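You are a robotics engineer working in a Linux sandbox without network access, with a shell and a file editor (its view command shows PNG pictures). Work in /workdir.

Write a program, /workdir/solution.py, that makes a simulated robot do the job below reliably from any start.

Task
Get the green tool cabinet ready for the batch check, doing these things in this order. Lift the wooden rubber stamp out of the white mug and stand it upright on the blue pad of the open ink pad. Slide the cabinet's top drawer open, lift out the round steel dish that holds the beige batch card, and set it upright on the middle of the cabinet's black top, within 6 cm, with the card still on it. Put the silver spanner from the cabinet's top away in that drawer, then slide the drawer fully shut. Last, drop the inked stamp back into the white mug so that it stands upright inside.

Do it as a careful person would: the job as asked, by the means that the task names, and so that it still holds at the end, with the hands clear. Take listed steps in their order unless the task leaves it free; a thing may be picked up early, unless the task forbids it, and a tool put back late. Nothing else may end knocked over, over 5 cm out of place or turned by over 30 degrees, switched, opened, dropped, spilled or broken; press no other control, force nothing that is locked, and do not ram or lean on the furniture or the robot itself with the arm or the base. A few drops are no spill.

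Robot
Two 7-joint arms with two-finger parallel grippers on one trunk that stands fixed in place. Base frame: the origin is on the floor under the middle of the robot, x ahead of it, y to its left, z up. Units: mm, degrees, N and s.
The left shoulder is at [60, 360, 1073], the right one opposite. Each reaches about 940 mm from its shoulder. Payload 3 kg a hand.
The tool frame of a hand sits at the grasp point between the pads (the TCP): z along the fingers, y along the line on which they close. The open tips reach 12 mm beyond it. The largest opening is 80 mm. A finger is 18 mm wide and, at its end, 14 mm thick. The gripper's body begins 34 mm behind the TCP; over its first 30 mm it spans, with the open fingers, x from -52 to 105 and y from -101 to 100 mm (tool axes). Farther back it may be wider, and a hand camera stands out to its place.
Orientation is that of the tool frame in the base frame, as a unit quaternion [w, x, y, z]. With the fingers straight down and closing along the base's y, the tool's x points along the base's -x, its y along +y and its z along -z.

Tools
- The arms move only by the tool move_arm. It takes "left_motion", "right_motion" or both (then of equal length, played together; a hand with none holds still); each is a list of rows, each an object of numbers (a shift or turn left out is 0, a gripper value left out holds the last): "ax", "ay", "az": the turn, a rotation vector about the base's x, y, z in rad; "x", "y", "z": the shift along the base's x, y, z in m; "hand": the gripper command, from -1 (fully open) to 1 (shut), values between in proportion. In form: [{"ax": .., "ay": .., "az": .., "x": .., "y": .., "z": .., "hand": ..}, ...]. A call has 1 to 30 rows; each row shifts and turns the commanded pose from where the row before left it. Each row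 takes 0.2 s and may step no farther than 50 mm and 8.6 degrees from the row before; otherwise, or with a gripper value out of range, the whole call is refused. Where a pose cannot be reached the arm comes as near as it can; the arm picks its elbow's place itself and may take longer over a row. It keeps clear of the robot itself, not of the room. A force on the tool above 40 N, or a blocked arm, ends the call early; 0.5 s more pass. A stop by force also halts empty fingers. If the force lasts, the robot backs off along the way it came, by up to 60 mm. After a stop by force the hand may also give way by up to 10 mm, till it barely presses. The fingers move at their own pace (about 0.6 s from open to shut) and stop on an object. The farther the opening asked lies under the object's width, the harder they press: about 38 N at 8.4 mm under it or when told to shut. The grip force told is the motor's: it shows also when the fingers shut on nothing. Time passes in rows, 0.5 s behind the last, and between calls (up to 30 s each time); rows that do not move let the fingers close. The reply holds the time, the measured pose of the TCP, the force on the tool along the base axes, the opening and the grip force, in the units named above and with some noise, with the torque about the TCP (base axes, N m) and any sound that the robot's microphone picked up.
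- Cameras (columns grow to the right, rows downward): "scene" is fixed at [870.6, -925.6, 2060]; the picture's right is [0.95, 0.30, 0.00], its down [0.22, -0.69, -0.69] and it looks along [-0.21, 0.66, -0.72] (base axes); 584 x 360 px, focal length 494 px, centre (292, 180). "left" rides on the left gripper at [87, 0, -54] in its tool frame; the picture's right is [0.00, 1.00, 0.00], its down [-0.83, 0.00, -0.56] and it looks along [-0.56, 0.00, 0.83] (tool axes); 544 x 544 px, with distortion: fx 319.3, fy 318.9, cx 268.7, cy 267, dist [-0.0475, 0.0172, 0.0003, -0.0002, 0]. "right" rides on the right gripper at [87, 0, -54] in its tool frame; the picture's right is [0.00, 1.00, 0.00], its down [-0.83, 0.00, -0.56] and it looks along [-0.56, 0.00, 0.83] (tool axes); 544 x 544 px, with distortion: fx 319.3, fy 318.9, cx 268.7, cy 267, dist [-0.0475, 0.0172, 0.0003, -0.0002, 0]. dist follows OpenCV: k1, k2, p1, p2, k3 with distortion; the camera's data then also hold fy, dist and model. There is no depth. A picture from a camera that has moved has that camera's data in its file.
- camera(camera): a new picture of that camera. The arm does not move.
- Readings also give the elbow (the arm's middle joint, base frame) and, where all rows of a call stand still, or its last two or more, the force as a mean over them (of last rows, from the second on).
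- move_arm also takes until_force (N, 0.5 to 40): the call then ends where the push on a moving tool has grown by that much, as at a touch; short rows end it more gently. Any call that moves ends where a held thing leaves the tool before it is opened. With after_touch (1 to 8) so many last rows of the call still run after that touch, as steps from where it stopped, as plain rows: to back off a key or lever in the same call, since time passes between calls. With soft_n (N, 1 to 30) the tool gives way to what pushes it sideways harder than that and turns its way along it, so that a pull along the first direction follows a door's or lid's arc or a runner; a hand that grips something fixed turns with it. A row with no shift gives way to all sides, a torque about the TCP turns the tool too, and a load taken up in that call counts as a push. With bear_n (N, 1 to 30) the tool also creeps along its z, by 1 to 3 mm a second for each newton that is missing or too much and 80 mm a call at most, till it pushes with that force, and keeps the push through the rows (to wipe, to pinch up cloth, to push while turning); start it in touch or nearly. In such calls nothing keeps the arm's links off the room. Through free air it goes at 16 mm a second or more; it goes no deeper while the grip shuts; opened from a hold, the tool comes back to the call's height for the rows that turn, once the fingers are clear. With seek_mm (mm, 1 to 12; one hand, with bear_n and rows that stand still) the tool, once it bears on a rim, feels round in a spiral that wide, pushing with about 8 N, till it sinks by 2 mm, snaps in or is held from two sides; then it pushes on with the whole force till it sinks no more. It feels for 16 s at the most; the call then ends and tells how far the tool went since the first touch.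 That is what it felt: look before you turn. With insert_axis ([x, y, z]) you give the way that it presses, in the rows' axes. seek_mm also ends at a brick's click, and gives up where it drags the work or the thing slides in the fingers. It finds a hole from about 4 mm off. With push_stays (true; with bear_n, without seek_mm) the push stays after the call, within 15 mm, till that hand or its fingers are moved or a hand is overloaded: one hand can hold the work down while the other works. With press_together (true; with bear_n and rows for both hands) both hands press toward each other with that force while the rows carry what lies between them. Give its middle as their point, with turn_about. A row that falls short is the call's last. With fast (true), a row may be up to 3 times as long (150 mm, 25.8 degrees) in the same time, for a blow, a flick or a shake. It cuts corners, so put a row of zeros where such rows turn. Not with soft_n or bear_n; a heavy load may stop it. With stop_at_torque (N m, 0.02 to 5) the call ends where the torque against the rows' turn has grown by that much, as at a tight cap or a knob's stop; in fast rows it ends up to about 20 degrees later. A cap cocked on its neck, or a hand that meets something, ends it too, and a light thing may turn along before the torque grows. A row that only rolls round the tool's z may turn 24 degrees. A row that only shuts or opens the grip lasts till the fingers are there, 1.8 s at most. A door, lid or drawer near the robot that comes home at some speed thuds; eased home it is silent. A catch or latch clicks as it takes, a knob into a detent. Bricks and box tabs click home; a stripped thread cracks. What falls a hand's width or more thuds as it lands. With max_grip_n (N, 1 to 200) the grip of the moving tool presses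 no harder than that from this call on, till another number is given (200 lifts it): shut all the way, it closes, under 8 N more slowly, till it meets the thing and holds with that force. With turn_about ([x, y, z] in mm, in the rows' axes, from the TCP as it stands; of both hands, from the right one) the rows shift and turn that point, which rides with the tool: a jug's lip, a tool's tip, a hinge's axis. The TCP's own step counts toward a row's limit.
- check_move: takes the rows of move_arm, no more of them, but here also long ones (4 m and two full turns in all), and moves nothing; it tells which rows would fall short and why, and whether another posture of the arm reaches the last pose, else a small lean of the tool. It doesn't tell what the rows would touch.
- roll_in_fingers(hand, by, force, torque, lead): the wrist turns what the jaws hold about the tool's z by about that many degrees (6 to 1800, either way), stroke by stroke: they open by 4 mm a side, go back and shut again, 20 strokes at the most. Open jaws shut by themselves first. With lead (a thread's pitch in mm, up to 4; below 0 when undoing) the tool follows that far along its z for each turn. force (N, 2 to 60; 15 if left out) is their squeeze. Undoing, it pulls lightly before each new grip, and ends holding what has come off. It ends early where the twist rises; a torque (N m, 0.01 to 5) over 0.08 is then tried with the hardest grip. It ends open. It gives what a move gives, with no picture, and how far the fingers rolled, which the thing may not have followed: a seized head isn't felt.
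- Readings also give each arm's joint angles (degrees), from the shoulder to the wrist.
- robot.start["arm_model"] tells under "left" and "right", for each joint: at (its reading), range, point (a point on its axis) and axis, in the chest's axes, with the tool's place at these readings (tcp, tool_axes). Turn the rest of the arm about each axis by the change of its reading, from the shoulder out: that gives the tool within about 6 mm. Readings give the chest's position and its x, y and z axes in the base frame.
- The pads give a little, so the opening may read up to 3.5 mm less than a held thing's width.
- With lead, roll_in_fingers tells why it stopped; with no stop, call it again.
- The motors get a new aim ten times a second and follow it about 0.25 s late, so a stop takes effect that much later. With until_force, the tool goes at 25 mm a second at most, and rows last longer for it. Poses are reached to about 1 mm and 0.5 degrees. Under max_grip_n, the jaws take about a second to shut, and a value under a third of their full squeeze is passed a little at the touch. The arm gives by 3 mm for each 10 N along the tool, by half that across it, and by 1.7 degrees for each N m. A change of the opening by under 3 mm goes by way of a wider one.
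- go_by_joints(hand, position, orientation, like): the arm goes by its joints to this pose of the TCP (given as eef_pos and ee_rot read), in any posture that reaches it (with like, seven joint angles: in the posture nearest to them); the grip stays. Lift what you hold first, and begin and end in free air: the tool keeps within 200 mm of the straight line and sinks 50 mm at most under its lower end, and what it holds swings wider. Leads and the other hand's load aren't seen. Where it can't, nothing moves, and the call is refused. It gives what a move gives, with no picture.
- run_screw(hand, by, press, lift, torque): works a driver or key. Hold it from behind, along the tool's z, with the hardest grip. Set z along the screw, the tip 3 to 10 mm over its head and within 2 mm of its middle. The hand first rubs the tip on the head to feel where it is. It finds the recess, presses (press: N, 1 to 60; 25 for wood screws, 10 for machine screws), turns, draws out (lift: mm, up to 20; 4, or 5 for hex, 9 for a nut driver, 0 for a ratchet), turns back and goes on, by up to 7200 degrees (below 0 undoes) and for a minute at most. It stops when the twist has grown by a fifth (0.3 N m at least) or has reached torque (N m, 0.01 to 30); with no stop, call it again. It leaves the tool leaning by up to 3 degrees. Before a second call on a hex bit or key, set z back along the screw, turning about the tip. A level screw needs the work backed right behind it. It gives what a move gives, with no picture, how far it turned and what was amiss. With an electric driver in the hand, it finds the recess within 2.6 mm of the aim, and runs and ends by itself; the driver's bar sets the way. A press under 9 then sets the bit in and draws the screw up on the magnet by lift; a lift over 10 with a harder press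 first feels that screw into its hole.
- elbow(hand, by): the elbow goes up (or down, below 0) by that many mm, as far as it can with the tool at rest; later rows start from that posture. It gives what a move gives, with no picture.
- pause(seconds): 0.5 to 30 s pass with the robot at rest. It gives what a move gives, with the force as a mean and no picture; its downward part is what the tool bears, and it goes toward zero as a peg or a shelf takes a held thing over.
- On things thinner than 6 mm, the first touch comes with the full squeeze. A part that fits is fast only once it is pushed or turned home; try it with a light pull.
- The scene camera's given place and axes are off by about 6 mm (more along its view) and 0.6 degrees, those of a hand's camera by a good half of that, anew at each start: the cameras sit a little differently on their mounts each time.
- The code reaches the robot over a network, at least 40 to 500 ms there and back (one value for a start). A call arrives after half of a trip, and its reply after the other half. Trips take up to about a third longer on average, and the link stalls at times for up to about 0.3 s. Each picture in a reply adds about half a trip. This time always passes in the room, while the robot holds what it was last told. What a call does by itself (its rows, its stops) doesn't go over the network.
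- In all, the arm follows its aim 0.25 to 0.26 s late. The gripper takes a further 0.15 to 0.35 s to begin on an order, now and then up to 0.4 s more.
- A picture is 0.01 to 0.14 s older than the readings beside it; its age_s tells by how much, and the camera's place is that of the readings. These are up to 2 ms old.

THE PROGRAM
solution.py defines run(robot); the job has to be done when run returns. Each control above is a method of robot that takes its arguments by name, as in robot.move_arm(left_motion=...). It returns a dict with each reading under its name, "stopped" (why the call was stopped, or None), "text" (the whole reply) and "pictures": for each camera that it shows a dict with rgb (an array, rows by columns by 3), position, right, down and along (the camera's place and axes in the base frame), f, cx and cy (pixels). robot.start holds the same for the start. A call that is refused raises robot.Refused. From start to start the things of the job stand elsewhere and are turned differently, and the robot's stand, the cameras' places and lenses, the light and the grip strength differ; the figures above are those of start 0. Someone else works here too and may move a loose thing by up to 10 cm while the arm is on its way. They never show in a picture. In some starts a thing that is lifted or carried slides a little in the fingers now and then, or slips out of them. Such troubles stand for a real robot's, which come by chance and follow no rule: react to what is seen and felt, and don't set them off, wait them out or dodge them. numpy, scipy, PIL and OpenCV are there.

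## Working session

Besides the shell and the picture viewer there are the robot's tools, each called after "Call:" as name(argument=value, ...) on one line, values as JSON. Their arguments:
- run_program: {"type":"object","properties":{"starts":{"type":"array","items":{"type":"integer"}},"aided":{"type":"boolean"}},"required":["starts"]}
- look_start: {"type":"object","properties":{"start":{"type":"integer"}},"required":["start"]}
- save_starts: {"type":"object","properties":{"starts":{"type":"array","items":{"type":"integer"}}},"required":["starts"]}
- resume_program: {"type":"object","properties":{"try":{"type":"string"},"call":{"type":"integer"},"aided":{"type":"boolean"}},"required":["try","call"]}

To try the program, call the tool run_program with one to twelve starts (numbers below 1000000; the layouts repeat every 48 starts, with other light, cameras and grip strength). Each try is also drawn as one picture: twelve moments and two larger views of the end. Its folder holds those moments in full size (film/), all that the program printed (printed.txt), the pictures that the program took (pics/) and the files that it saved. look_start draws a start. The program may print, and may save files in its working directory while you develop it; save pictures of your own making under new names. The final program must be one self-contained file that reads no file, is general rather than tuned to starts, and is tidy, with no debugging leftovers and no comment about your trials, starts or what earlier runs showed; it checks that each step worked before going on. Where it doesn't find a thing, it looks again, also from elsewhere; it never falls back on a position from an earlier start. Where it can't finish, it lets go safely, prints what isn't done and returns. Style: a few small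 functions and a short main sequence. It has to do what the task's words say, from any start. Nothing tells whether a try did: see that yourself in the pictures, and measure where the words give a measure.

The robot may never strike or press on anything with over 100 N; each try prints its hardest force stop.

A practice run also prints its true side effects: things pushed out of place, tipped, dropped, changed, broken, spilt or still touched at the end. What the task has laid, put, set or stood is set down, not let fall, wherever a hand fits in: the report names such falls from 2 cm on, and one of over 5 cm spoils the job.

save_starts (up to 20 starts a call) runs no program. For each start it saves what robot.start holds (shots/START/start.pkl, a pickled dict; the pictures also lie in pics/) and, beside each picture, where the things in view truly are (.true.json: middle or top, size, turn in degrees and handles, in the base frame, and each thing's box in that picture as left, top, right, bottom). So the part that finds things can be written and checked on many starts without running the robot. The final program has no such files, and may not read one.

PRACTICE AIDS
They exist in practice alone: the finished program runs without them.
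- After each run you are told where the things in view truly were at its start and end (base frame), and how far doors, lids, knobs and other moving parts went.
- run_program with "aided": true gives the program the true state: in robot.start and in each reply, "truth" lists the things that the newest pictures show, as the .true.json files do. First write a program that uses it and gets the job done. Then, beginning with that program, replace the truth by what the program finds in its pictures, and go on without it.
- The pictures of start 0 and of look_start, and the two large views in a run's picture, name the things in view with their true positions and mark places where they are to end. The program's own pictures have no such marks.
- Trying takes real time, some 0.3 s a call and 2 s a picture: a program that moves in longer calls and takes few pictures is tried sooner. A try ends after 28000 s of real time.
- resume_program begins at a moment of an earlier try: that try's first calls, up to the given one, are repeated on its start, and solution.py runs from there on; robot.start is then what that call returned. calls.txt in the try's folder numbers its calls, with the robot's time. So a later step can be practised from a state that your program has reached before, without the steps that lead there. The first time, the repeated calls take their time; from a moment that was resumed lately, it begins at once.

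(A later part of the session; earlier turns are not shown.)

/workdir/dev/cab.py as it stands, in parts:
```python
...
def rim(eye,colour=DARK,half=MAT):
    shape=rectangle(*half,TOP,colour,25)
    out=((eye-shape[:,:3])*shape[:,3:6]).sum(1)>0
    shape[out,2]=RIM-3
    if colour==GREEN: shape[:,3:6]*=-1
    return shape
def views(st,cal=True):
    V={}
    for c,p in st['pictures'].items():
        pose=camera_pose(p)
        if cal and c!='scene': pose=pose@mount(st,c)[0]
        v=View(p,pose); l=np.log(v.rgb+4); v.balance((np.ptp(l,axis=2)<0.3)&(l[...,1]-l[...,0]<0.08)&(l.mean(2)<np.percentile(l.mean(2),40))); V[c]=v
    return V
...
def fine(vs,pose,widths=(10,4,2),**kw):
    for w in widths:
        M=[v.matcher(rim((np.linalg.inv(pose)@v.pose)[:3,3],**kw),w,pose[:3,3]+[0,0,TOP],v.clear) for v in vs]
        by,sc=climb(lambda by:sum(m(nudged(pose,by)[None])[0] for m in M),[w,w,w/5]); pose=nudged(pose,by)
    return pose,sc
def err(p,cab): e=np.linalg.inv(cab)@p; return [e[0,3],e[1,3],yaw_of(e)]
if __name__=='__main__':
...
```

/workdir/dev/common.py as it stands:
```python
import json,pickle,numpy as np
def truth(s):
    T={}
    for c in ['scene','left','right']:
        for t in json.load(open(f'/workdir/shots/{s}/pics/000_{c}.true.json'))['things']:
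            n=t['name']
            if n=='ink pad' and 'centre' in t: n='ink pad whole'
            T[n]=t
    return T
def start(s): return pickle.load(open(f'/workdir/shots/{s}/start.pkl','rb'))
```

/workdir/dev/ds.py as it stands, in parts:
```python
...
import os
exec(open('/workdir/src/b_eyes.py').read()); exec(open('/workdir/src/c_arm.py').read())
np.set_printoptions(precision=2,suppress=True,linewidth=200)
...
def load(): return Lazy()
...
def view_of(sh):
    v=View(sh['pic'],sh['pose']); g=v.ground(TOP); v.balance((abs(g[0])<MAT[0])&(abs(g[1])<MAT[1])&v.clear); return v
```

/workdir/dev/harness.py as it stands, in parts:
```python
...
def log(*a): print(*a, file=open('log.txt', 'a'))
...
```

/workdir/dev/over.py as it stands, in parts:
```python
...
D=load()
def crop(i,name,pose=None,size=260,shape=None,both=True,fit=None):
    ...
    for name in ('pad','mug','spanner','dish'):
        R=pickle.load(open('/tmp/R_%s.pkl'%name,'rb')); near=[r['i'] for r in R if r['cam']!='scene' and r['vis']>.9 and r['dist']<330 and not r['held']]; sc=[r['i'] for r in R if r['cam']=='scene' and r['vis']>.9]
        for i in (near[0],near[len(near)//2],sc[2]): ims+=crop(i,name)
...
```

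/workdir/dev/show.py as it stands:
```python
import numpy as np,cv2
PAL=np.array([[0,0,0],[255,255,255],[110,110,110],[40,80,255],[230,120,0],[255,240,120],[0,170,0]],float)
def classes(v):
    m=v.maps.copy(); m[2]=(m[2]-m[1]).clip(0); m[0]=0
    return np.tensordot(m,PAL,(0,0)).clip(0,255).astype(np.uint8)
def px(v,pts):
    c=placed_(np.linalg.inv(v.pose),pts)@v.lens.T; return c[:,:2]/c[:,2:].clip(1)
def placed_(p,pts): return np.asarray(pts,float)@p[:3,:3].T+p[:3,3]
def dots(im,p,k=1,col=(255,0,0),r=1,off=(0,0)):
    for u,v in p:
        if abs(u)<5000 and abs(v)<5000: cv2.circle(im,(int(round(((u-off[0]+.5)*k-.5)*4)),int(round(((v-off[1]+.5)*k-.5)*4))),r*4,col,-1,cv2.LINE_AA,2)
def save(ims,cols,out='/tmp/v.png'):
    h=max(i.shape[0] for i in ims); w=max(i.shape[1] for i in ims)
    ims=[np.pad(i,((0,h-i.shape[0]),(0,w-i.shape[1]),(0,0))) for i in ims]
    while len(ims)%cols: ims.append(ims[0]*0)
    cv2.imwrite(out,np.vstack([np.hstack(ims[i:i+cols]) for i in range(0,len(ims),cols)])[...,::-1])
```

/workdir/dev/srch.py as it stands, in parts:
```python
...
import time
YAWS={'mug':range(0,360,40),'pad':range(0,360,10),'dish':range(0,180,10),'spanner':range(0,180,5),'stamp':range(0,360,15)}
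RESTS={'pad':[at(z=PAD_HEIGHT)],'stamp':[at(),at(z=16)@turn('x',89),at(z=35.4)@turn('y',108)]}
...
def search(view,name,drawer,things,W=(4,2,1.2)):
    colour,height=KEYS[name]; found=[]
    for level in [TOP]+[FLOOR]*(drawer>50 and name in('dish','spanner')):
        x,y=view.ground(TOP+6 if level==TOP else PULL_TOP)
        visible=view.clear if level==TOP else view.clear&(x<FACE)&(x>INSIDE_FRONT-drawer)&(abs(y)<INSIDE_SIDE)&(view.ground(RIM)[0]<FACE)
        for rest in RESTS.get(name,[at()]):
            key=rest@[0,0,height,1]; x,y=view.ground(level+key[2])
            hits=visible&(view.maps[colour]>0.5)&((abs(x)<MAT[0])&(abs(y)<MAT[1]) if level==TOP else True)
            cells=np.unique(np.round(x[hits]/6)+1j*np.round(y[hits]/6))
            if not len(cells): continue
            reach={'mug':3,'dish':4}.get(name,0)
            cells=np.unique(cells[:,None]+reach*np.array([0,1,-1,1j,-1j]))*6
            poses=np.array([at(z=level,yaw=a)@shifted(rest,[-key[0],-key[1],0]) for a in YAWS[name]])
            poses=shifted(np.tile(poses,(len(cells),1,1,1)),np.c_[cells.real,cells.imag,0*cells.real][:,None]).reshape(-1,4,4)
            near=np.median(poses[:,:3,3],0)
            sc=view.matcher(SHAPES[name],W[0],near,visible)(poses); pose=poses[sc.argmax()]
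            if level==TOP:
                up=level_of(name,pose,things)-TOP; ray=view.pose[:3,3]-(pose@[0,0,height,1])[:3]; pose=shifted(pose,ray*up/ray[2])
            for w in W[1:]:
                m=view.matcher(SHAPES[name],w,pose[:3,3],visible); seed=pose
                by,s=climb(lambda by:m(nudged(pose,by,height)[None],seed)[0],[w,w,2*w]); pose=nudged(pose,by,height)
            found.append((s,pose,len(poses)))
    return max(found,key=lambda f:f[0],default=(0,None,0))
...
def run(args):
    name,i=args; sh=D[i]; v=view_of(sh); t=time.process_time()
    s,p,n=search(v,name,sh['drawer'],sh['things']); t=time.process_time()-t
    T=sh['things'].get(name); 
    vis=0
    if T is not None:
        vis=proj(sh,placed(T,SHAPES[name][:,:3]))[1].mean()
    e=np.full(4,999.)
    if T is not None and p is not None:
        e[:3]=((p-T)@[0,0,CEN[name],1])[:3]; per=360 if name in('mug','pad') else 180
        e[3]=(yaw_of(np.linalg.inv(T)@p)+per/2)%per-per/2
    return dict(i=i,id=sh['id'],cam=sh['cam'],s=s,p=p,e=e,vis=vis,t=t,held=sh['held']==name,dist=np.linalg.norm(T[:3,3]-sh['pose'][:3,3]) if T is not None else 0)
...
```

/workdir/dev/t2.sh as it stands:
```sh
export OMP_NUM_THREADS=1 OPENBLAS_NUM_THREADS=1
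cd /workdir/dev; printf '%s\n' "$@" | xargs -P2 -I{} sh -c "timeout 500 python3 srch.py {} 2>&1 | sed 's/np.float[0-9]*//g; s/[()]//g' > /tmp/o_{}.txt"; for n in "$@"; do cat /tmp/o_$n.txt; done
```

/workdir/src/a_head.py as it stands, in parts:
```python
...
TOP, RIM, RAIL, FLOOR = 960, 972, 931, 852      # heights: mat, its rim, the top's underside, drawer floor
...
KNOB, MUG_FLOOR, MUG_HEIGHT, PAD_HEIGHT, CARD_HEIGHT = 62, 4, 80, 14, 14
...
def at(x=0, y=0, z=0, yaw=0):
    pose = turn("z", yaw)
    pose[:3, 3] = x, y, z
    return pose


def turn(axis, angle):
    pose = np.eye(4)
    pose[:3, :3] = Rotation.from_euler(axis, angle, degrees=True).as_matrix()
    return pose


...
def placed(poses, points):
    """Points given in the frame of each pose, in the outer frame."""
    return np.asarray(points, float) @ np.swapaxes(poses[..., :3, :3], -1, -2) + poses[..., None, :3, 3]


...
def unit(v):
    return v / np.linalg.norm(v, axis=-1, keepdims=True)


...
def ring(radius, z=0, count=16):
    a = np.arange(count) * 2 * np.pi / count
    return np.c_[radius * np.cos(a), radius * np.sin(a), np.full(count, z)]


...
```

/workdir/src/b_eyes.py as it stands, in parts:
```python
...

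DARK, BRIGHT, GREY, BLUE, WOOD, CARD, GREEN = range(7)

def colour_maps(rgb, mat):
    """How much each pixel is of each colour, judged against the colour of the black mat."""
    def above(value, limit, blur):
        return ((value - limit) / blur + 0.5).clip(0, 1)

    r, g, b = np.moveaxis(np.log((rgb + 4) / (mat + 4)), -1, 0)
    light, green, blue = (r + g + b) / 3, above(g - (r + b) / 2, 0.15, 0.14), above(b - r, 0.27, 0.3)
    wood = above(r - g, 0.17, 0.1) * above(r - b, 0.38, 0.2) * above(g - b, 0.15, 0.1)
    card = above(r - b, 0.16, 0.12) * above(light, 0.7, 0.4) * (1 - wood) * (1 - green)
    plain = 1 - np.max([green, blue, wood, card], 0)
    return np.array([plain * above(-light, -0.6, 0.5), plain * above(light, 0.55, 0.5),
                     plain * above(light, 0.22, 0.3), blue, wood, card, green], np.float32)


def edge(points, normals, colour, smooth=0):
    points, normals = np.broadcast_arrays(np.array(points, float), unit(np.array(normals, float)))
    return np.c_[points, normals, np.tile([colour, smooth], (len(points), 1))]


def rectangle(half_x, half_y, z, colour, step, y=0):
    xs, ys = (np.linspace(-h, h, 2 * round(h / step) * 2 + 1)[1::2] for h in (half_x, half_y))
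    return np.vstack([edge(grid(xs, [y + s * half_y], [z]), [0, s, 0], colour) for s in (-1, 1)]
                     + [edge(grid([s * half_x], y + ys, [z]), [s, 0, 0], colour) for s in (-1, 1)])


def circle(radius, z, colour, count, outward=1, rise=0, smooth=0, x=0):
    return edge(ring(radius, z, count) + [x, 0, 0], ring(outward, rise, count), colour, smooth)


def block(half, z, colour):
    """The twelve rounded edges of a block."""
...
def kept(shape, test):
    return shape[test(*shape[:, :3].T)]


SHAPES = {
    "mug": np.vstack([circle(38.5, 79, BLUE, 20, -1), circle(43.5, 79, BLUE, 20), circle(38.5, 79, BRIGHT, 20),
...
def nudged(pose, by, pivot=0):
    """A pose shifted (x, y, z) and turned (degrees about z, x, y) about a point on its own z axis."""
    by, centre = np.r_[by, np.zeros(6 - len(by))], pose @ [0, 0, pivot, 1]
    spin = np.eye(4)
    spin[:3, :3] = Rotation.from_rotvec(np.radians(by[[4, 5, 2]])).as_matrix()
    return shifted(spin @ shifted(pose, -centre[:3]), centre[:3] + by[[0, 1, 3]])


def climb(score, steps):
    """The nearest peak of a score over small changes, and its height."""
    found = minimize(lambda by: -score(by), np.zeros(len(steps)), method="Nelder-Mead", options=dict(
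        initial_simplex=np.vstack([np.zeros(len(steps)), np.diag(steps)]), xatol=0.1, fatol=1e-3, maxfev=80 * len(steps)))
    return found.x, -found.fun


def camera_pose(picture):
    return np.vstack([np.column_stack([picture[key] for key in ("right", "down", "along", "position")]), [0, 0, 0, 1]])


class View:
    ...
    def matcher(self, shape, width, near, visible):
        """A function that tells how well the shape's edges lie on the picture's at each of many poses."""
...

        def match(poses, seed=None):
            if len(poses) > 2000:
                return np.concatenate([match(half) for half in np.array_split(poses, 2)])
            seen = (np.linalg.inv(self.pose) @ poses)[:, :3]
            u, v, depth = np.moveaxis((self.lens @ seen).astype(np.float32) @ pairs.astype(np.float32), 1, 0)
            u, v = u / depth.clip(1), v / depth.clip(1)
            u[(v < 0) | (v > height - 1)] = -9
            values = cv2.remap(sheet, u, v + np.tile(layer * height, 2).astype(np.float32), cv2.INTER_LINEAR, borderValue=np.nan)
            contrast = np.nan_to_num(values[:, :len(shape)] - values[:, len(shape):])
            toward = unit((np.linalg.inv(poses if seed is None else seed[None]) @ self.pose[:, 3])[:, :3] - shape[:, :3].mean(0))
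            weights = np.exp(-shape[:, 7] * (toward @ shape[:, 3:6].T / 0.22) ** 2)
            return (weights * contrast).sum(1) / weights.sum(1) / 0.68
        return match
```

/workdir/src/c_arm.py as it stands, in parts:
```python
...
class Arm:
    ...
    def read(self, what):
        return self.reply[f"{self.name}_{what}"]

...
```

View /tmp/v.png

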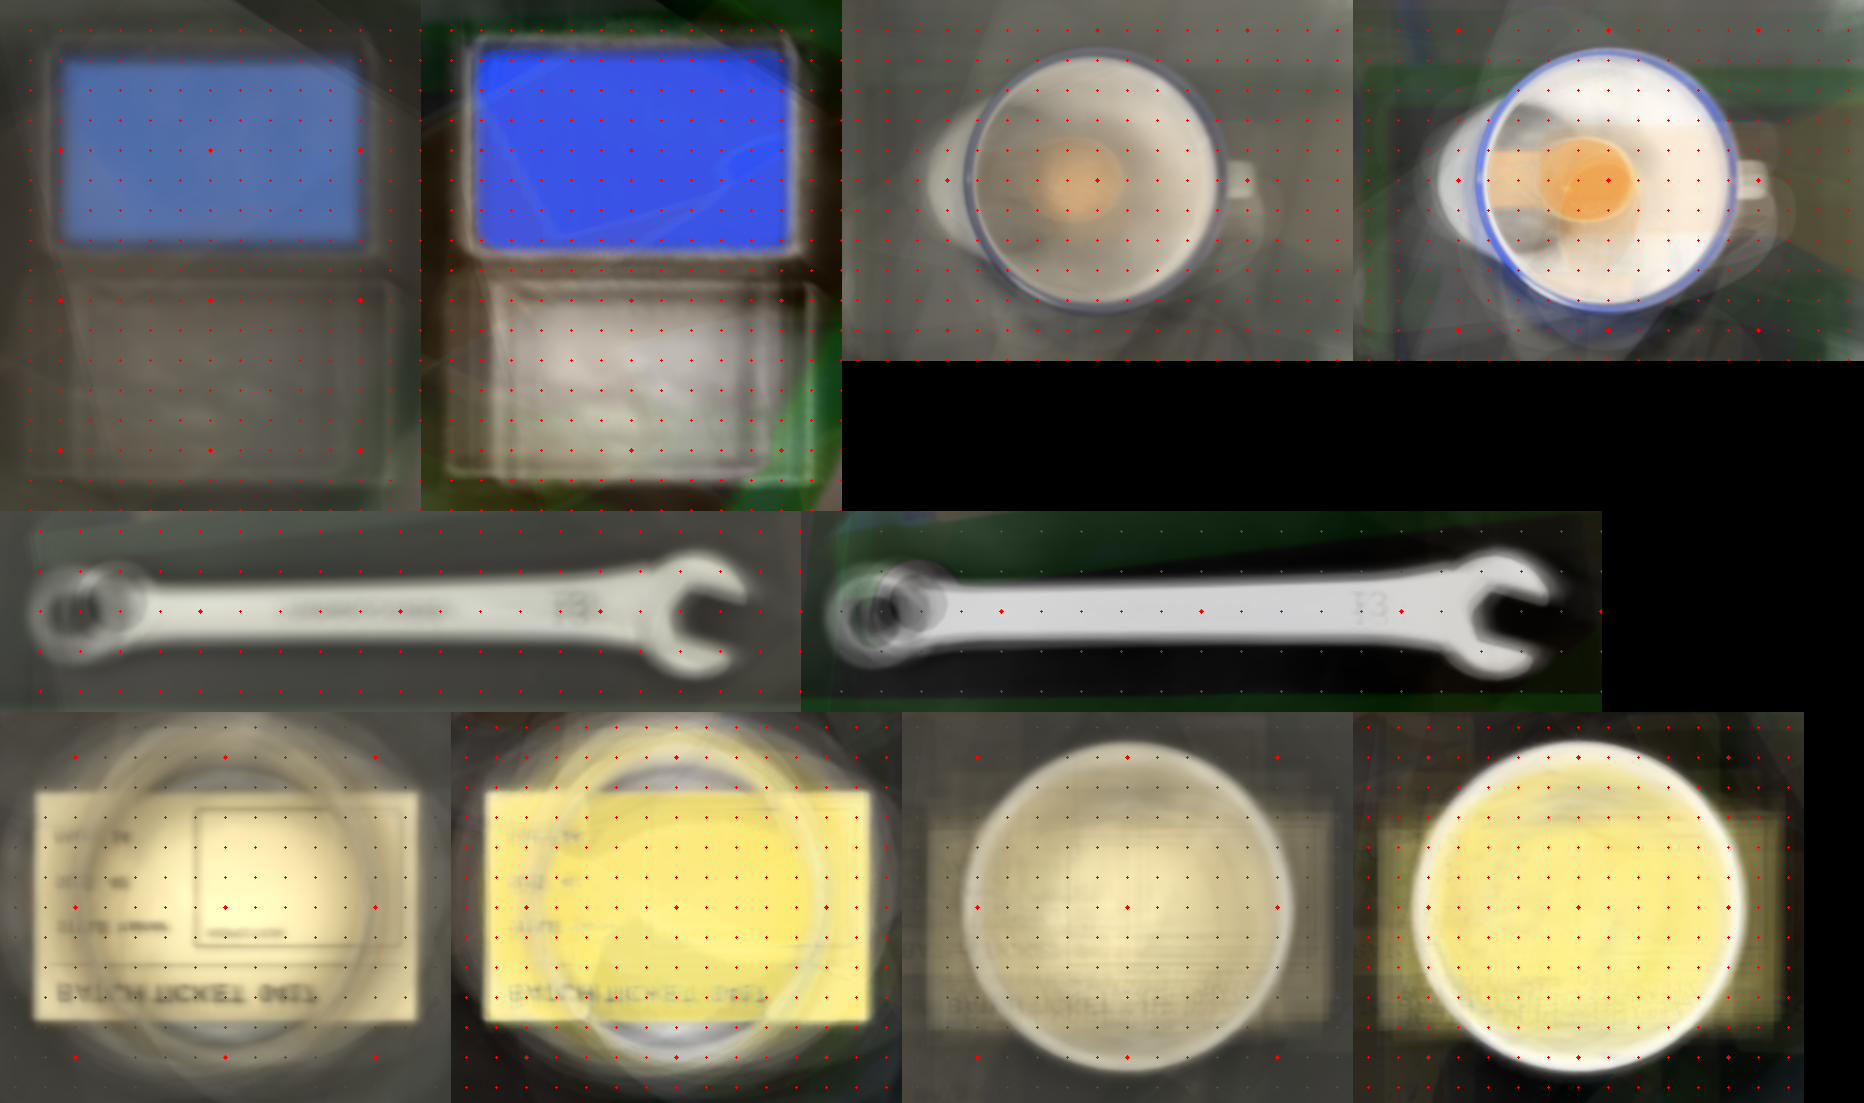

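```bash
cd /workdir/dev && python3 - <<'E'
import common
T=common.truth(0)
for k in ('ink pad whole','ink pad','enamel mug','spanner','rubber stamp'): print({a:b for a,b in T[k].items() if a!='box'})
from over import *
ims=[]
held=[i for i in range(len(D)) if D[i]['held']=='stamp' and D[i]['cam']!='scene']
ly=[i for i in range(len(D)) if 'stamp' in D[i]['things'] and D[i]['things']['stamp'][2,2]<.5]
print(held,ly)
for i in held[:3]+held[20:21]+[370,162]+ly[:1]+[i for i in ly if D[i]['cam']!='scene'][:2]: ims+=crop(i,'stamp',size=300)
save(ims,6)
E
```

```text
Traceback (most recent call last):
  File "<stdin>", line 3, in <module>
KeyError: 'ink pad whole'
```

View /tmp/v.png

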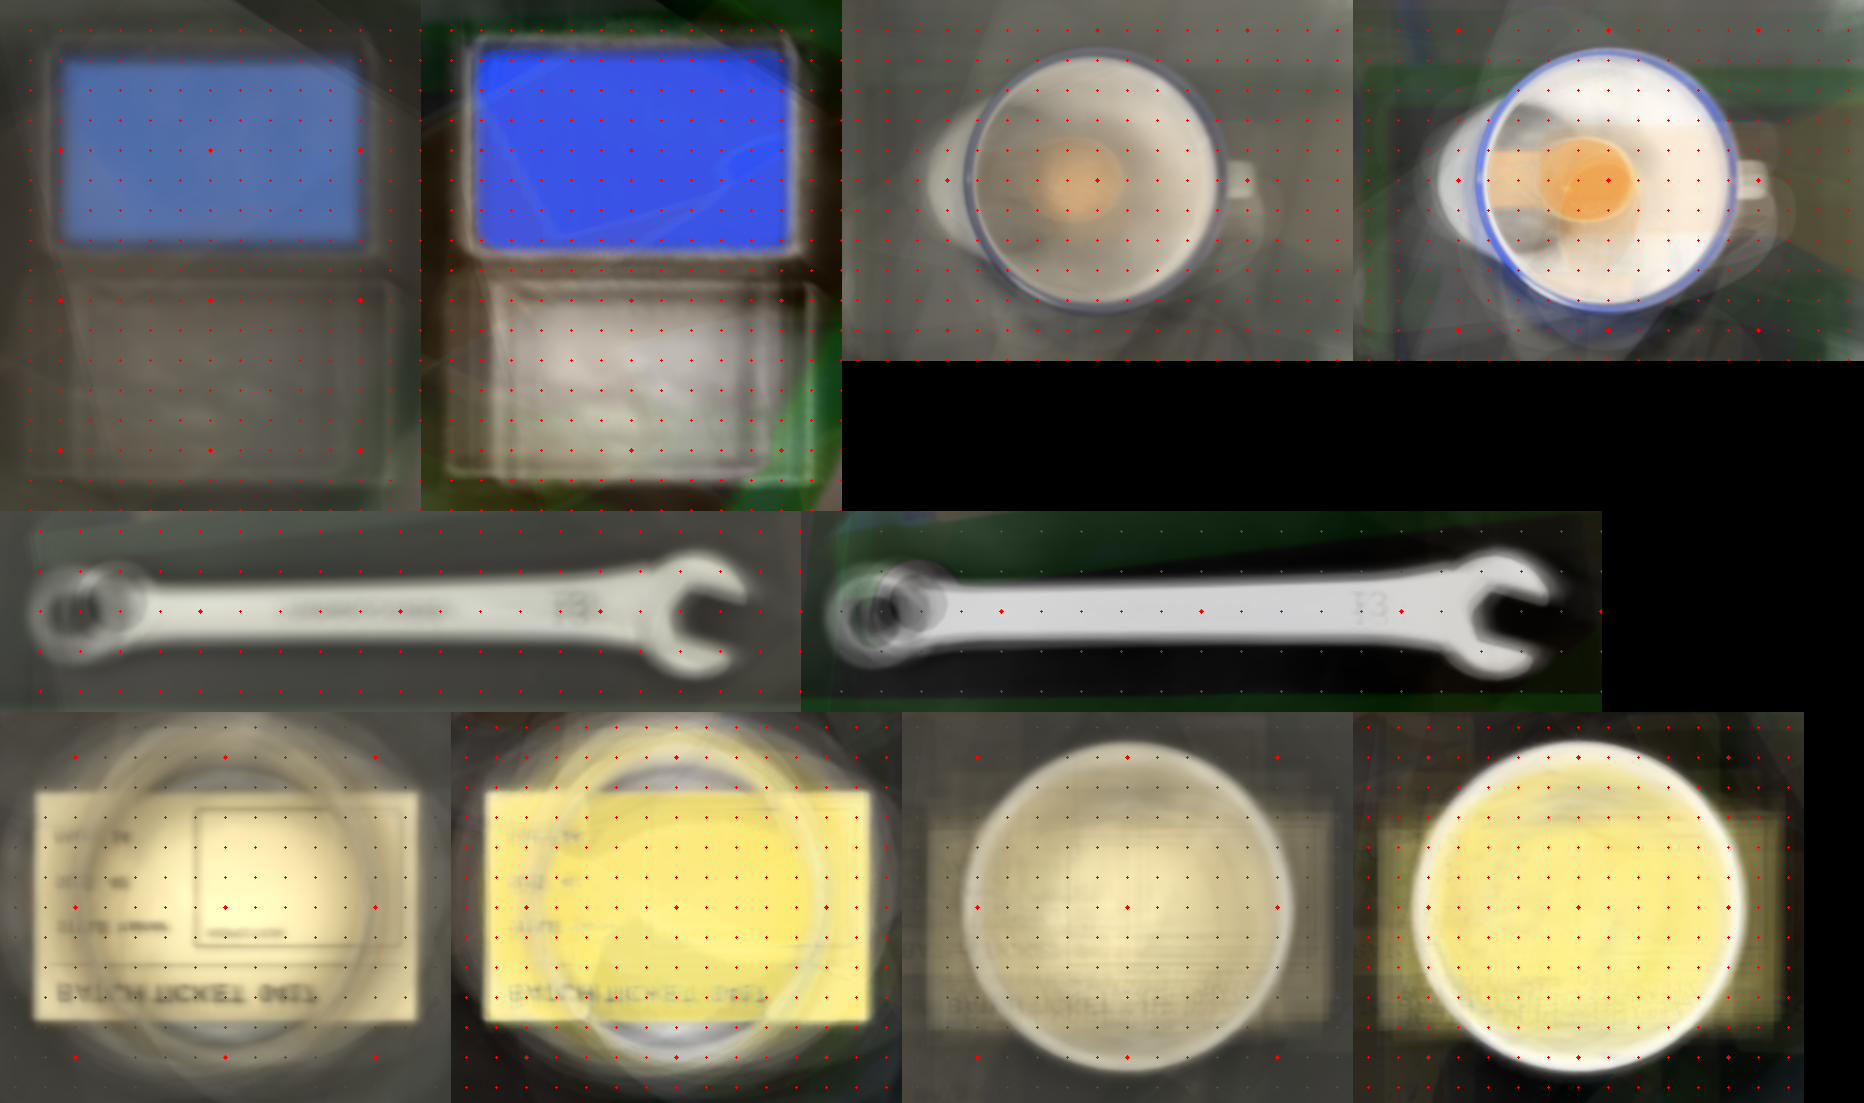

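```bash
cd /workdir/dev && python3 - <<'E'
import common
for s in range(10):
    T=common.truth(s)
    if 'ink pad whole' in T: break
for k in ('ink pad whole','ink pad','enamel mug','spanner','rubber stamp'):
    if k in T: print({a:b for a,b in T[k].items() if a!='box'})
from over import *
ims=[]
held=[];ly=[]
for i in range(len(D)):
    d=D[i]
    if d['held']=='stamp' and d['cam']!='scene': held.append(i)
    if 'stamp' in d['things'] and d['things']['stamp'][2,2]<.5: ly.append((i,d['cam'][0]))
print(held,ly)
for i in held[:3]+held[20:21]+[370,162]+[ly[0][0]]+[i for i,c in ly if c!='s'][:2]: ims+=crop(i,'stamp',size=250)
save(ims,6)
E
```

```text
{'name': 'ink pad', 'centre': [684.0, 52.0, 968.0], 'size': [110.0, 144.0, 16.0], 'yaw': 66.0, 'tilt': 0, 'foot_top_z': [960.0, 976.0]}
{'name': 'ink pad', 'top': [717.0, 37.0, 974.0], 'size': [96.0, 58.0], 'yaw': 66.0}
{'name': 'enamel mug', 'centre': [823.0, -300.0, 1000.0], 'size': [118.0, 86.0, 80.0], 'yaw': 0.0, 'tilt': 0, 'foot_top_z': [960.0, 1040.0], 'handles': [[880.0, -300.0, 1011.0]]}
{'name': 'spanner', 'centre': [723.0, -145.0, 964.0], 'size': [174.0, 30.0, 9.0], 'yaw': 83.0, 'tilt': 1, 'foot_top_z': [958.0, 969.0], 'handles': [[724.0, -144.0, 964.0]]}
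{'name': 'rubber stamp', 'centre': [808.0, -300.0, 1003.0], 'size': [62.0, 32.0, 78.0], 'yaw': 0.0, 'tilt': 0, 'foot_top_z': [964.0, 1042.0], 'handles': [[808.0, -300.0, 1025.0]]}
[158, 161, 174, 177, 181, 184, 196, 199, 213, 216, 228, 231, 235, 247, 251, 254, 266, 269, 273, 276, 290, 293, 297, 300, 327, 330, 342, 345, 349, 352, 369, 378, 397, 401, 404, 419, 422, 426, 438, 442, 445, 457, 460, 483, 499, 505, 508, 525, 528, 532, 535, 548, 551, 563, 566] [(464, 's'), (465, 'l'), (466, 's'), (467, 'l'), (468, 's'), (469, 'l'), (470, 's'), (471, 'l'), (472, 's'), (473, 'l'), (474, 's'), (475, 'l'), (476, 's'), (477, 'l'), (478, 's'), (483, 'r'), (484, 's'), (485, 'l'), (486, 's'), (487, 'l'), (488, 's'), (489, 'l'), (490, 's'), (491, 'l'), (492, 's'), (493, 'l'), (494, 's'), (495, 'l'), (496, 's')]
```

View /tmp/v.png

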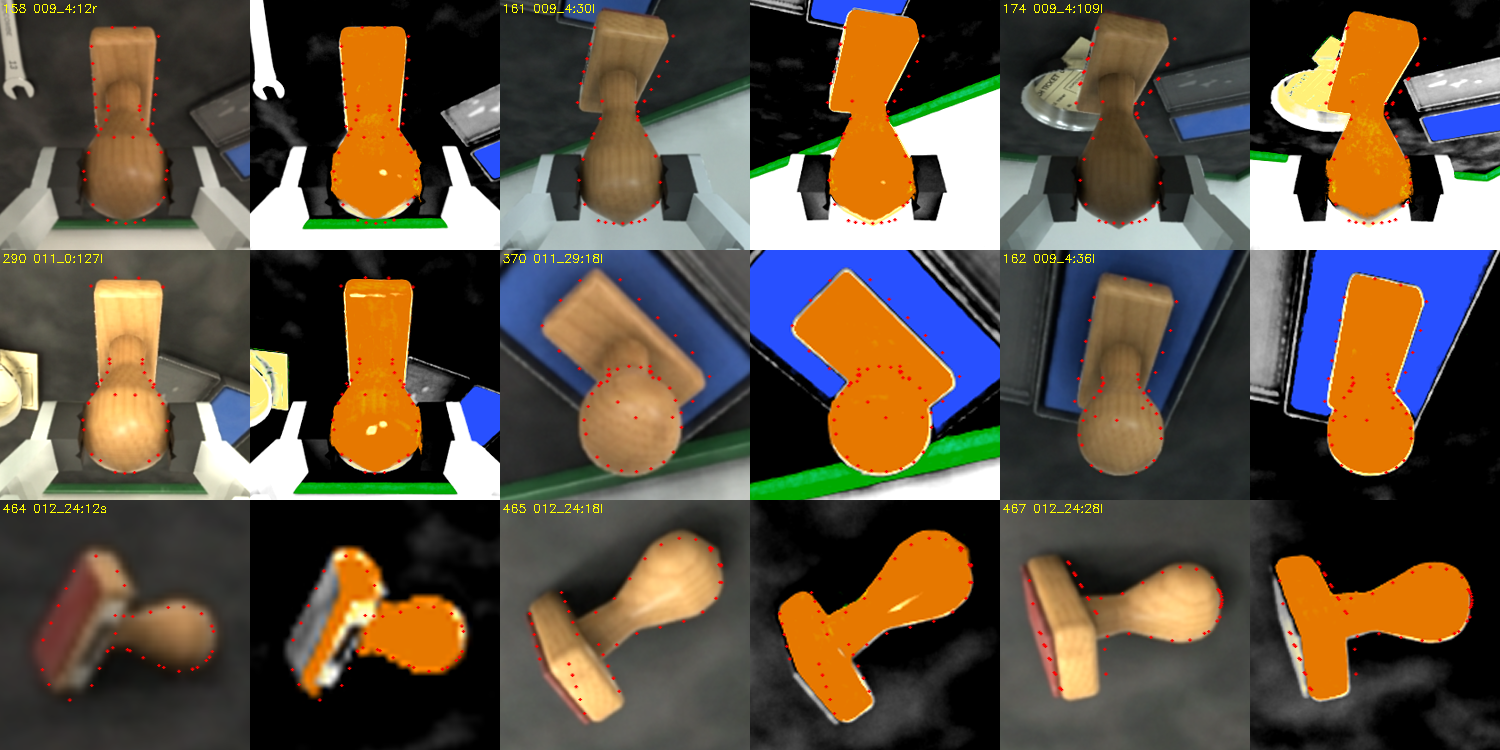

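```bash
cd /workdir/dev && python3 - <<'E'
from ds import *
from show import *
D=load()
R=pickle.load(open('/tmp/R_pad.pkl','rb'))
k=2.5; X,Y=np.meshgrid(np.arange(-70,70.01,1/k),np.arange(-10,90.01,1/k)); A=(0,10,20,30,40,50); acc=[0]*6; n=0; L=[]
for r in R:
    if r['cam']=='scene' or r['vis']<.95 or r['dist']>500: continue
    sh=D[r['i']]; v=view_of(sh); n+=1; L.append(r['i'])
    for j,a in enumerate(A):
        P=placed(sh['things']['pad']@at(y=37,z=0)@turn('x',a),np.c_[X.ravel(),Y.ravel(),0*X.ravel()])
        p=px(v,P).astype(np.float32).reshape(*X.shape,2); acc[j]=acc[j]+cv2.remap(v.maps[GREY],p,None,1)
ims=[]
for a in acc:
    im=cv2.cvtColor((a/n*300).clip(0,255).astype(np.uint8),cv2.COLOR_GRAY2RGB)
    for x in range(-70,71,10):
        for y in range(-10,91,10): cv2.circle(im,(int((x+70)*k),int((y+10)*k)),2 if x%50==0 and y%50==0 else 1,(255,0,0),-1)
    ims.append(im)
from over import crop
for i in L[::len(L)//6][:6]: ims+=crop(i,'pad',size=300,both=False)
save(ims,6); print(n)
E
```

```text
67
```

View /tmp/v.png

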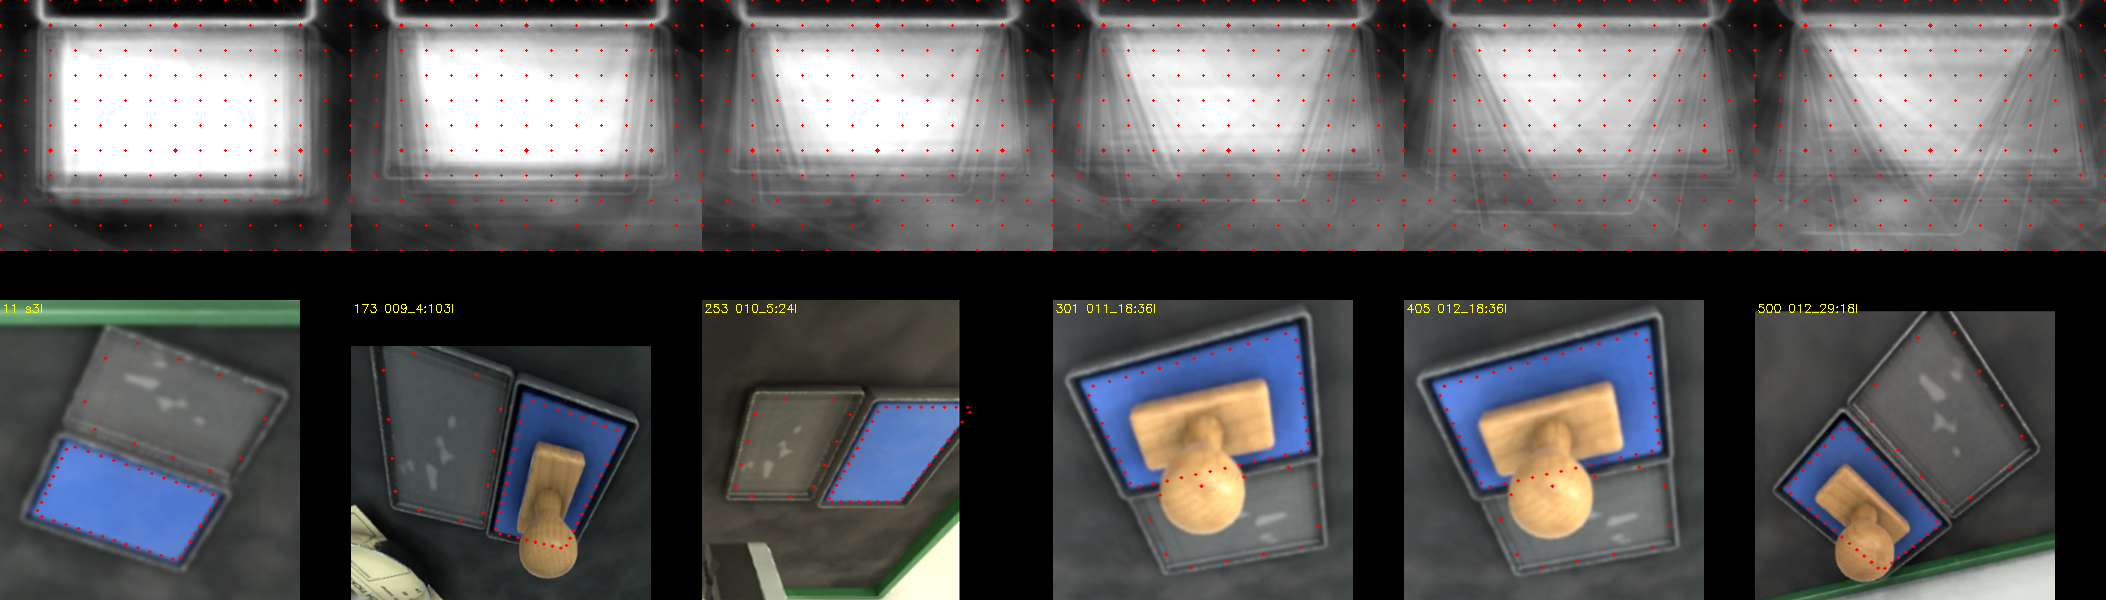

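```bash
cd /workdir && python3 - <<'E'
s=open('src/b_eyes.py').read()
a=s.index('    r, g, b = np.moveaxis(np.log'); b=s.index('def edge(')
s=s[:a]+'''    r, g, b = np.moveaxis(np.log((rgb + 4) / (mat + 4)), -1, 0)
    light, green = np.exp((r + g + b) / 3), above(g - (r + b) / 2, 0.15, 0.14)
    wood = above(r - g, 0.18, 0.1) * above(r - b, 0.4, 0.24)
    card = above(r - b, 0.17, 0.14) * above(light, 2, 1) * (1 - wood) * (1 - green)
    plain = 1 - np.max([green, above(b - r, 0.2, 0.2), wood], 0)
    return np.array([plain * above(-light, -1.9, 1), plain * (1 - card) * above(light, 2, 1.4), plain * above(light, 1.25, 0.4),
                     above(b - r, 0.55, 0.5) * (1 - green), wood, card], np.float32)


'''+s[b:]
s=s.replace("DARK, BRIGHT, GREY, BLUE, WOOD, CARD, GREEN = range(7)","DARK, BRIGHT, GREY, BLUE, WOOD, CARD = range(6)")
a=s.index('SHAPES = {'); b=s.index('KEYS = ')
s=s[:a]+'''def lathe(profile, colour, count=18):
    """A turned surface through points (radius, height), from the bottom up."""
    slopes = np.gradient(np.array(profile, float), axis=0)
    return np.vstack([circle(radius, z, colour, count, up, -out, 1) for (radius, z), (out, up) in zip(profile, slopes)])


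SHAPES = {
    "mug": np.vstack([circle(40.8, 79, BRIGHT, 54), lathe([(35, 0), (39, 1), (41.5, 4), (42.5, 10), (42.5, 25), (42.5, 40), (42.5, 55)], BRIGHT, 36),
                      *[edge([50, 0, 46] + 19 * out + normal * [4, 6, 4], normal, BRIGHT, 1) for out in ring(1, count=12)[[10, 11, 0, 1, 2, 3]][:, [0, 2, 1]]
                        for normal in [ring(1, count=12)[:, :2] @ [out, [0, 1, 0]]]]]),
    "pad": np.vstack([rectangle(50.5, 31.5, 0, BLUE, 8), rectangle(48, 30, -3, GREY, 24, y=70)]),
    "dish": np.vstack([kept(rectangle(63.7, 38.3, CARD_HEIGHT, CARD, 6), lambda x, y, z: np.hypot(x, y) > 54),
                       circle(55.3, 35, DARK, 36, -1)]),
    "spanner": np.vstack([*[edge([[x, s * (7.6 + x / 70), 3.5] for x in range(-54, 55, 9)], [0, s, 0], BRIGHT) for s in (-1, 1)],
                          kept(circle(15.5, 3, BRIGHT, 12, x=73), lambda x, y, z: (x > 60) & (x < 84)),
                          kept(circle(11.5, 7, BRIGHT, 10, x=-76), lambda x, y, z: x < -68), circle(6.5, 8, BRIGHT, 4, -1, x=-76),
                          edge([[68, 0, 3]], [1, 0, 0], BRIGHT)]),
    "stamp": np.vstack([block([31, 16, 9.5], 9.5, WOOD),
                        lathe([(7.5, 26), (8, 35), (11, 45), (14, 54), (15.3, 62), (14, 68), (11, 73), (6, 77), (1, 78)], WOOD)])}
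'''+s[b:]
a=s.index('            toward = unit((np.linalg.inv(poses if'); b=s.index('            return (weights')
s=s[:a]+'''            eye = (np.linalg.inv(poses if seed is None else seed[None]) @ self.pose[:, 3])[:, :3].astype(np.float32)
            facing = (eye @ normals - offsets) / np.linalg.norm(eye - middle, axis=1, keepdims=True)
            weights = np.exp(-smooth * (facing / 0.22) ** 2)
'''+s[b:]
s=s.replace('''
        def match(poses, seed=None):''','''        points, normals, smooth = np.float32(shape[:, :3]), np.float32(shape[:, 3:6].T), np.float32(shape[:, 7])
        offsets, middle = (points * normals.T).sum(1), points.mean(0)

        def match(poses, seed=None):''')
open('src/b_eyes.py','w').write(s)
s=open('dev/show.py').read().replace(",[0,170,0]]","]"); open('dev/show.py','w').write(s)
s=open('dev/cab.py').read().replace("    if colour==GREEN: shape[:,3:6]*=-1\n","")
s=s.replace("def err(",'''def six(v,pose):
    pose=fine([v],pose,(20,8))[0]
    for w in (6,3):
        m=v.matcher(rim((np.linalg.inv(pose)@v.pose)[:3,3]),w,pose[:3,3]+[0,0,TOP],v.clear)
        by,sc=climb(lambda by:m(nudged(pose,by,TOP)[None])[0]-((by[3:]/[100,10,10])**2).sum(),[w,w,w/5,w,w/5,w/5]); pose=nudged(pose,by,TOP)
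    return pose,sc
def err(''')
open('dev/cab.py','w').write(s)
s=open('dev/srch.py').read()
s=s.replace("'mug':range(0,360,40)","'mug':range(0,360,20)").replace("'spanner':range(0,180,5)","'spanner':range(0,360,6)")
s=s.replace("            for w in W[1:]:\n","            px=np.linalg.norm(pose[:3,3]-view.pose[:3,3])/view.lens[0,0]\n            for w in (3,max(1.3,1.1*px)):\n")
s=s.replace("in('mug','pad')","in('mug','pad','spanner')")
open('dev/srch.py','w').write(s)
E
sed -i 's/C.fine(\[V\[.scene.\]\],sh\[.cab.\],(20,8,4,2))\[0\]/C.six(V["scene"],sh["cab"])[0]/' dev/ds.py
cd dev && cat > rescene.py <<'E'
from ds import *
import cab as C, common
D=load(); M={}
for i in range(len(D)):
    sh=D[i]
    if sh['cam']!='scene': continue
    if sh['run'] not in M:
        st=common.start(int(sh['run'][1:])) if sh['run'][0]=='s' else pickle.load(open(sorted(glob.glob(sh['run']+'/shot*.pkl'))[0],'rb'))
        M[sh['run']]=C.six(C.views(st,False)['scene'],sh['cab'])
    sh['pose']=np.linalg.inv(M[sh['run']][0])@camera_pose(sh['pic']); pickle.dump(sh,open('ds/%d.pkl'%i,'wb'))
print(np.percentile([m[1] for m in M.values()],[0,5,50,100]))
E
python3 rescene.py; time sh t2.sh stamp pad mug spanner dish
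```

```text
[0.65 0.67 0.83 0.92]
== stamp time [0.09 0.13 0.18]
scene 35 score [0.45 0.52 0.6  0.7 ] mean [ -1.06  -0.99   0.76 -13.43] std [ 1.41  2.27  0.99 40.45] max [ 4.15  5.24  2.75 82.41]
far 2 score [0.43 0.43 0.44 0.45] mean [ 0.31  0.47 -0.   18.96] std [0.53 1.1  0.   6.06] max [ 0.84  1.57  0.   25.02]
near 64 score [0.42 0.44 0.61 0.78] mean [-0.52 -0.04  0.28  3.41] std [ 1.18  1.28  0.57 16.35] max [ 3.03  3.22  1.91 87.83]
 false: ['011_20:76s', 358, 0.72, 1.0, '011_20:86s', 360, 0.71, 1.0, '012_20:75s', 451, 0.71, 1.0, '011_20:59s', 354, 0.71, 1.0, '012_20:103s', 455, 0.7, 1.0, '012_20:58s', 447, 0.7, 1.0, '012_19:1s', 424, 0.67, 1.0, 's19s', 57, 0.66, 1.0]
 missed: ['s0s', 0, 0.56, 's1s', 3, 0.46, 's1r', 4, 0.47, 's2s', 6, 0.6, 's3s', 9, 0.64, 's4s', 12, 0.48, 's4r', 13, 0.51, 's4l', 14, 0.65, 's5s', 15, 0.54, 's5r', 16, 0.5, 's6s', 18, 0.62, 's7s', 21, 0.64, 's8s', 24, 0.64, 's8r', 25, 0.46, 's8l', 26, 0.63, 's9s', 27, 0.4, 's10s', 30, 0.46, 's11s', 33, 0.59, 's11r', 34, 0.46, 's12s', 36, 0.63, 's13s', 39, 0.6, 's14s', 42, 0.5, 's14r', 43, 0.54, 's15s', 45, 0.57, 's16s', 48, 0.5]
== pad time [0.03 0.04 0.05]
scene 135 score [0.11 0.41 0.54 0.71] mean [0.94 0.85 0.   0.69] std [0.94 1.57 0.   1.78] max [3.77 9.14 0.   5.16]
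far 34 score [0.34 0.39 0.62 0.76] mean [-1.03  0.    0.    0.09] std [1.82 1.12 0.   0.54] max [4.14 2.21 0.   1.13]
near 35 score [0.48 0.55 0.65 0.8 ] mean [-0.94  0.14  0.   -0.03] std [1.43 1.08 0.   0.44] max [4.01 2.91 0.   0.87]
 false: ['012_7:30l', 551, 0.47, 0.8, '009_4:103l', 173, 0.41, 1.0, '012_25:49s', 488, 0.37, 1.0, '012_25:93s', 496, 0.36, 1.0, '012_25:38s', 486, 0.36, 1.0, '012_25:82s', 494, 0.36, 1.0, '012_25:71s', 492, 0.36, 1.0, '012_25:60s', 490, 0.36, 1.0]
 missed: ['009_4:69s', 168, 0.16, '009_4:103l', 173, 0.41, '010_1:57s', 186, 0.29, '010_1:102s', 194, 0.29, '010_1:112l', 196, 0, '010_2:11s', 203, 0.21, '010_2:21s', 205, 0.17, '010_2:31s', 207, 0.2, '010_2:41s', 209, 0.18, '010_2:51s', 211, 0.17, '010_2:62r', 213, 0.22, '010_3:89r', 246, 0.28, '011_0:76s', 282, 0.1, '011_0:87s', 284, 0, '011_2:22r', 327, 0.07, '011_20:36l', 353, 0.32, '011_29:18l', 370, 0.35, '012_18:75s', 410, 0.34, '012_18:85s', 411, 0.33, '012_18:99s', 414, 0.33, '012_18:109s', 415, 0.34, '012_18:114l', 416, 0.27, '012_24:33s', 468, 0.14, '012_24:43s', 470, 0.14, '012_24:63s', 474, 0.15]
== mug time [0.16 0.57 0.95]
scene 155 score [0.28 0.36 0.48 0.6 ] mean [ 1.12 -0.45 -0.   -8.89] std [ 0.95  4.52  0.   46.79] max [  4.21  10.65   0.   179.85]
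far 22 score [0.2  0.2  0.42 0.55] mean [ 1.12 -0.66  0.    5.28] std [ 2.    2.66  0.   46.12] max [  5.03   7.47   0.   155.82]
near 61 score [0.23 0.35 0.49 0.64] mean [-0.11 -0.11 -0.   -7.17] std [ 0.8   1.04  0.   49.31] max [  2.58   3.63   0.   110.46]
 false: ['011_0:75l', 281, 0.41, 0.0, '010_1:73r', 189, 0.38, 0.0, '009_4:68l', 167, 0.36, 0.0, '012_10:112l', 390, 0.35, 0.0, '012_19:57l', 431, 0.35, 0.9, '012_18:132l', 419, 0.34, 0.1, '010_3:55r', 240, 0.34, 0.0, '012_25:13s', 481, 0.33, 1.0]
 missed: ['s10s', 30, 0.2, '010_2:178l', 228, 0.17, '010_3:56s', 241, 0.27, '010_5:75s', 260, 0.22, '011_18:76s', 306, 0.24, '011_2:123l', 342, 0.19, '012_10:1s', 374, 0.2, '012_10:13s', 376, 0.26, '012_10:95s', 387, 0.28, '012_18:75s', 410, 0.23, '012_18:121s', 417, 0.3, '012_19:51l', 430, 0.13, '012_19:57l', 431, 0.35, '012_25:13s', 481, 0.33, '012_31:87s', 516, 0.27, '012_7:75s', 557, 0.2]
== spanner time [0.05 0.16 0.48]
scene 131 score [0.35 0.39 0.64 0.79] mean [-0.49  0.14 -0.   -1.46] std [ 1.45  2.66  0.   46.95] max [  7.83   5.36   0.   179.93]
far 83 score [0.56 0.65 0.79 1.04] mean [ 0.37 -0.28 -0.    6.3 ] std [ 1.72  1.74  0.   43.48] max [  4.25   4.52   0.   179.57]
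near 50 score [0.21 0.62 0.81 0.93] mean [ 0.31 -1.1  -0.   -7.5 ] std [ 1.56  1.23  0.   35.03] max [  4.09   3.15   0.   179.2 ]
 false: ['s14s', 42, 0.6, 1.0, '012_10:95s', 387, 0.59, 1.0, 's43l', 131, 0.56, 1.0, 's41r', 124, 0.48, 0.8, '011_2:11s', 325, 0.46, 1.0, '012_24:73s', 476, 0.44, 1.0, '012_24:63s', 474, 0.43, 1.0, '012_24:53s', 472, 0.43, 1.0]
 missed: ['s14s', 42, 0.6, 's24s', 72, 0.32, 's40s', 120, 0.3, 's43l', 131, 0.56, 's49s', 147, 0.33, '010_1:74s', 190, 0.36, '010_1:102s', 194, 0.18, '010_2:11s', 203, 0.35, '010_2:21s', 205, 0.37, '010_2:31s', 207, 0.35, '010_2:41s', 209, 0.36, '010_2:51s', 211, 0.36, '010_2:167s', 226, 0.27, '010_3:84s', 245, 0.3, '010_5:102s', 264, 0.31, '011_0:116s', 288, 0.34, '011_0:127l', 290, 0.15, '011_0:133l', 291, 0.22, '011_2:11s', 325, 0.46, '011_2:113s', 340, 0.29, '011_40:1s', 372, 0.3, '012_10:95s', 387, 0.59, '012_10:141s', 395, 0.23, '012_18:99s', 414, 0.32, '012_18:109s', 415, 0.31]
== dish time [0.03 0.07 0.08]
scene 68 score [0.27 0.28 0.57 0.65] mean [-0.06 -0.39 -0.    0.14] std [1.36 1.4  0.   0.77] max [3.28 3.59 0.   2.46]
far 5 score [0.56 0.57 0.65 0.7 ] mean [-0.83  0.35 -0.   -0.03] std [2.07 1.04 0.   0.37] max [2.94 2.   0.   0.54]
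near 34 score [0.27 0.31 0.62 0.83] mean [-0.16 -0.36 -0.   -0.58] std [1.13 0.88 0.   4.31] max [ 3.43  1.99  0.   25.18]
 false: ['s28s', 84, 0.22, 0, 's38s', 114, 0.21, 0, 's29s', 87, 0.19, 0, 's6s', 18, 0.19, 0, '012_19:6l', 425, 0.18, 0, '010_1:1s', 179, 0.18, 0, 's1s', 3, 0.18, 0, 's0s', 0, 0.18, 0]
 missed: ['012_31:87s', 516, 0.16, '012_37:87s', 544, 0.09, '012_37:88s', 545, 0.09]
real	2m47.051s
user	5m6.298s
sys	0m3.972s
```

```bash
cd /workdir/dev && cat > bad.py <<'E'
from over import *
ims=[]
for arg in sys.argv[1:]:
    name,ids=arg.split(':'); R=pickle.load(open('/tmp/R_%s.pkl'%name,'rb'))
    for i in map(int,ids.split(',')):
        r=R[i]; sh=D[i]
        out=crop(i,name,pose=sh['things'].get(name,r['p']) if r['vis']>.5 else r['p'],fit=r['p'],size=190)
        cv2.putText(out[1],'%.2f %s'%(r['s'],np.round(r['e']).astype(int)),(2,12),0,.36,(255,0,255)); ims+=out
save(ims,8)
E
python3 bad.py stamp:358,424,0,3,14,4 mug:281,189,431,481,30,228,342,241 spanner:42,387,131,325 pad:551,173,488,353,370,416
```

```text
(no output)
```

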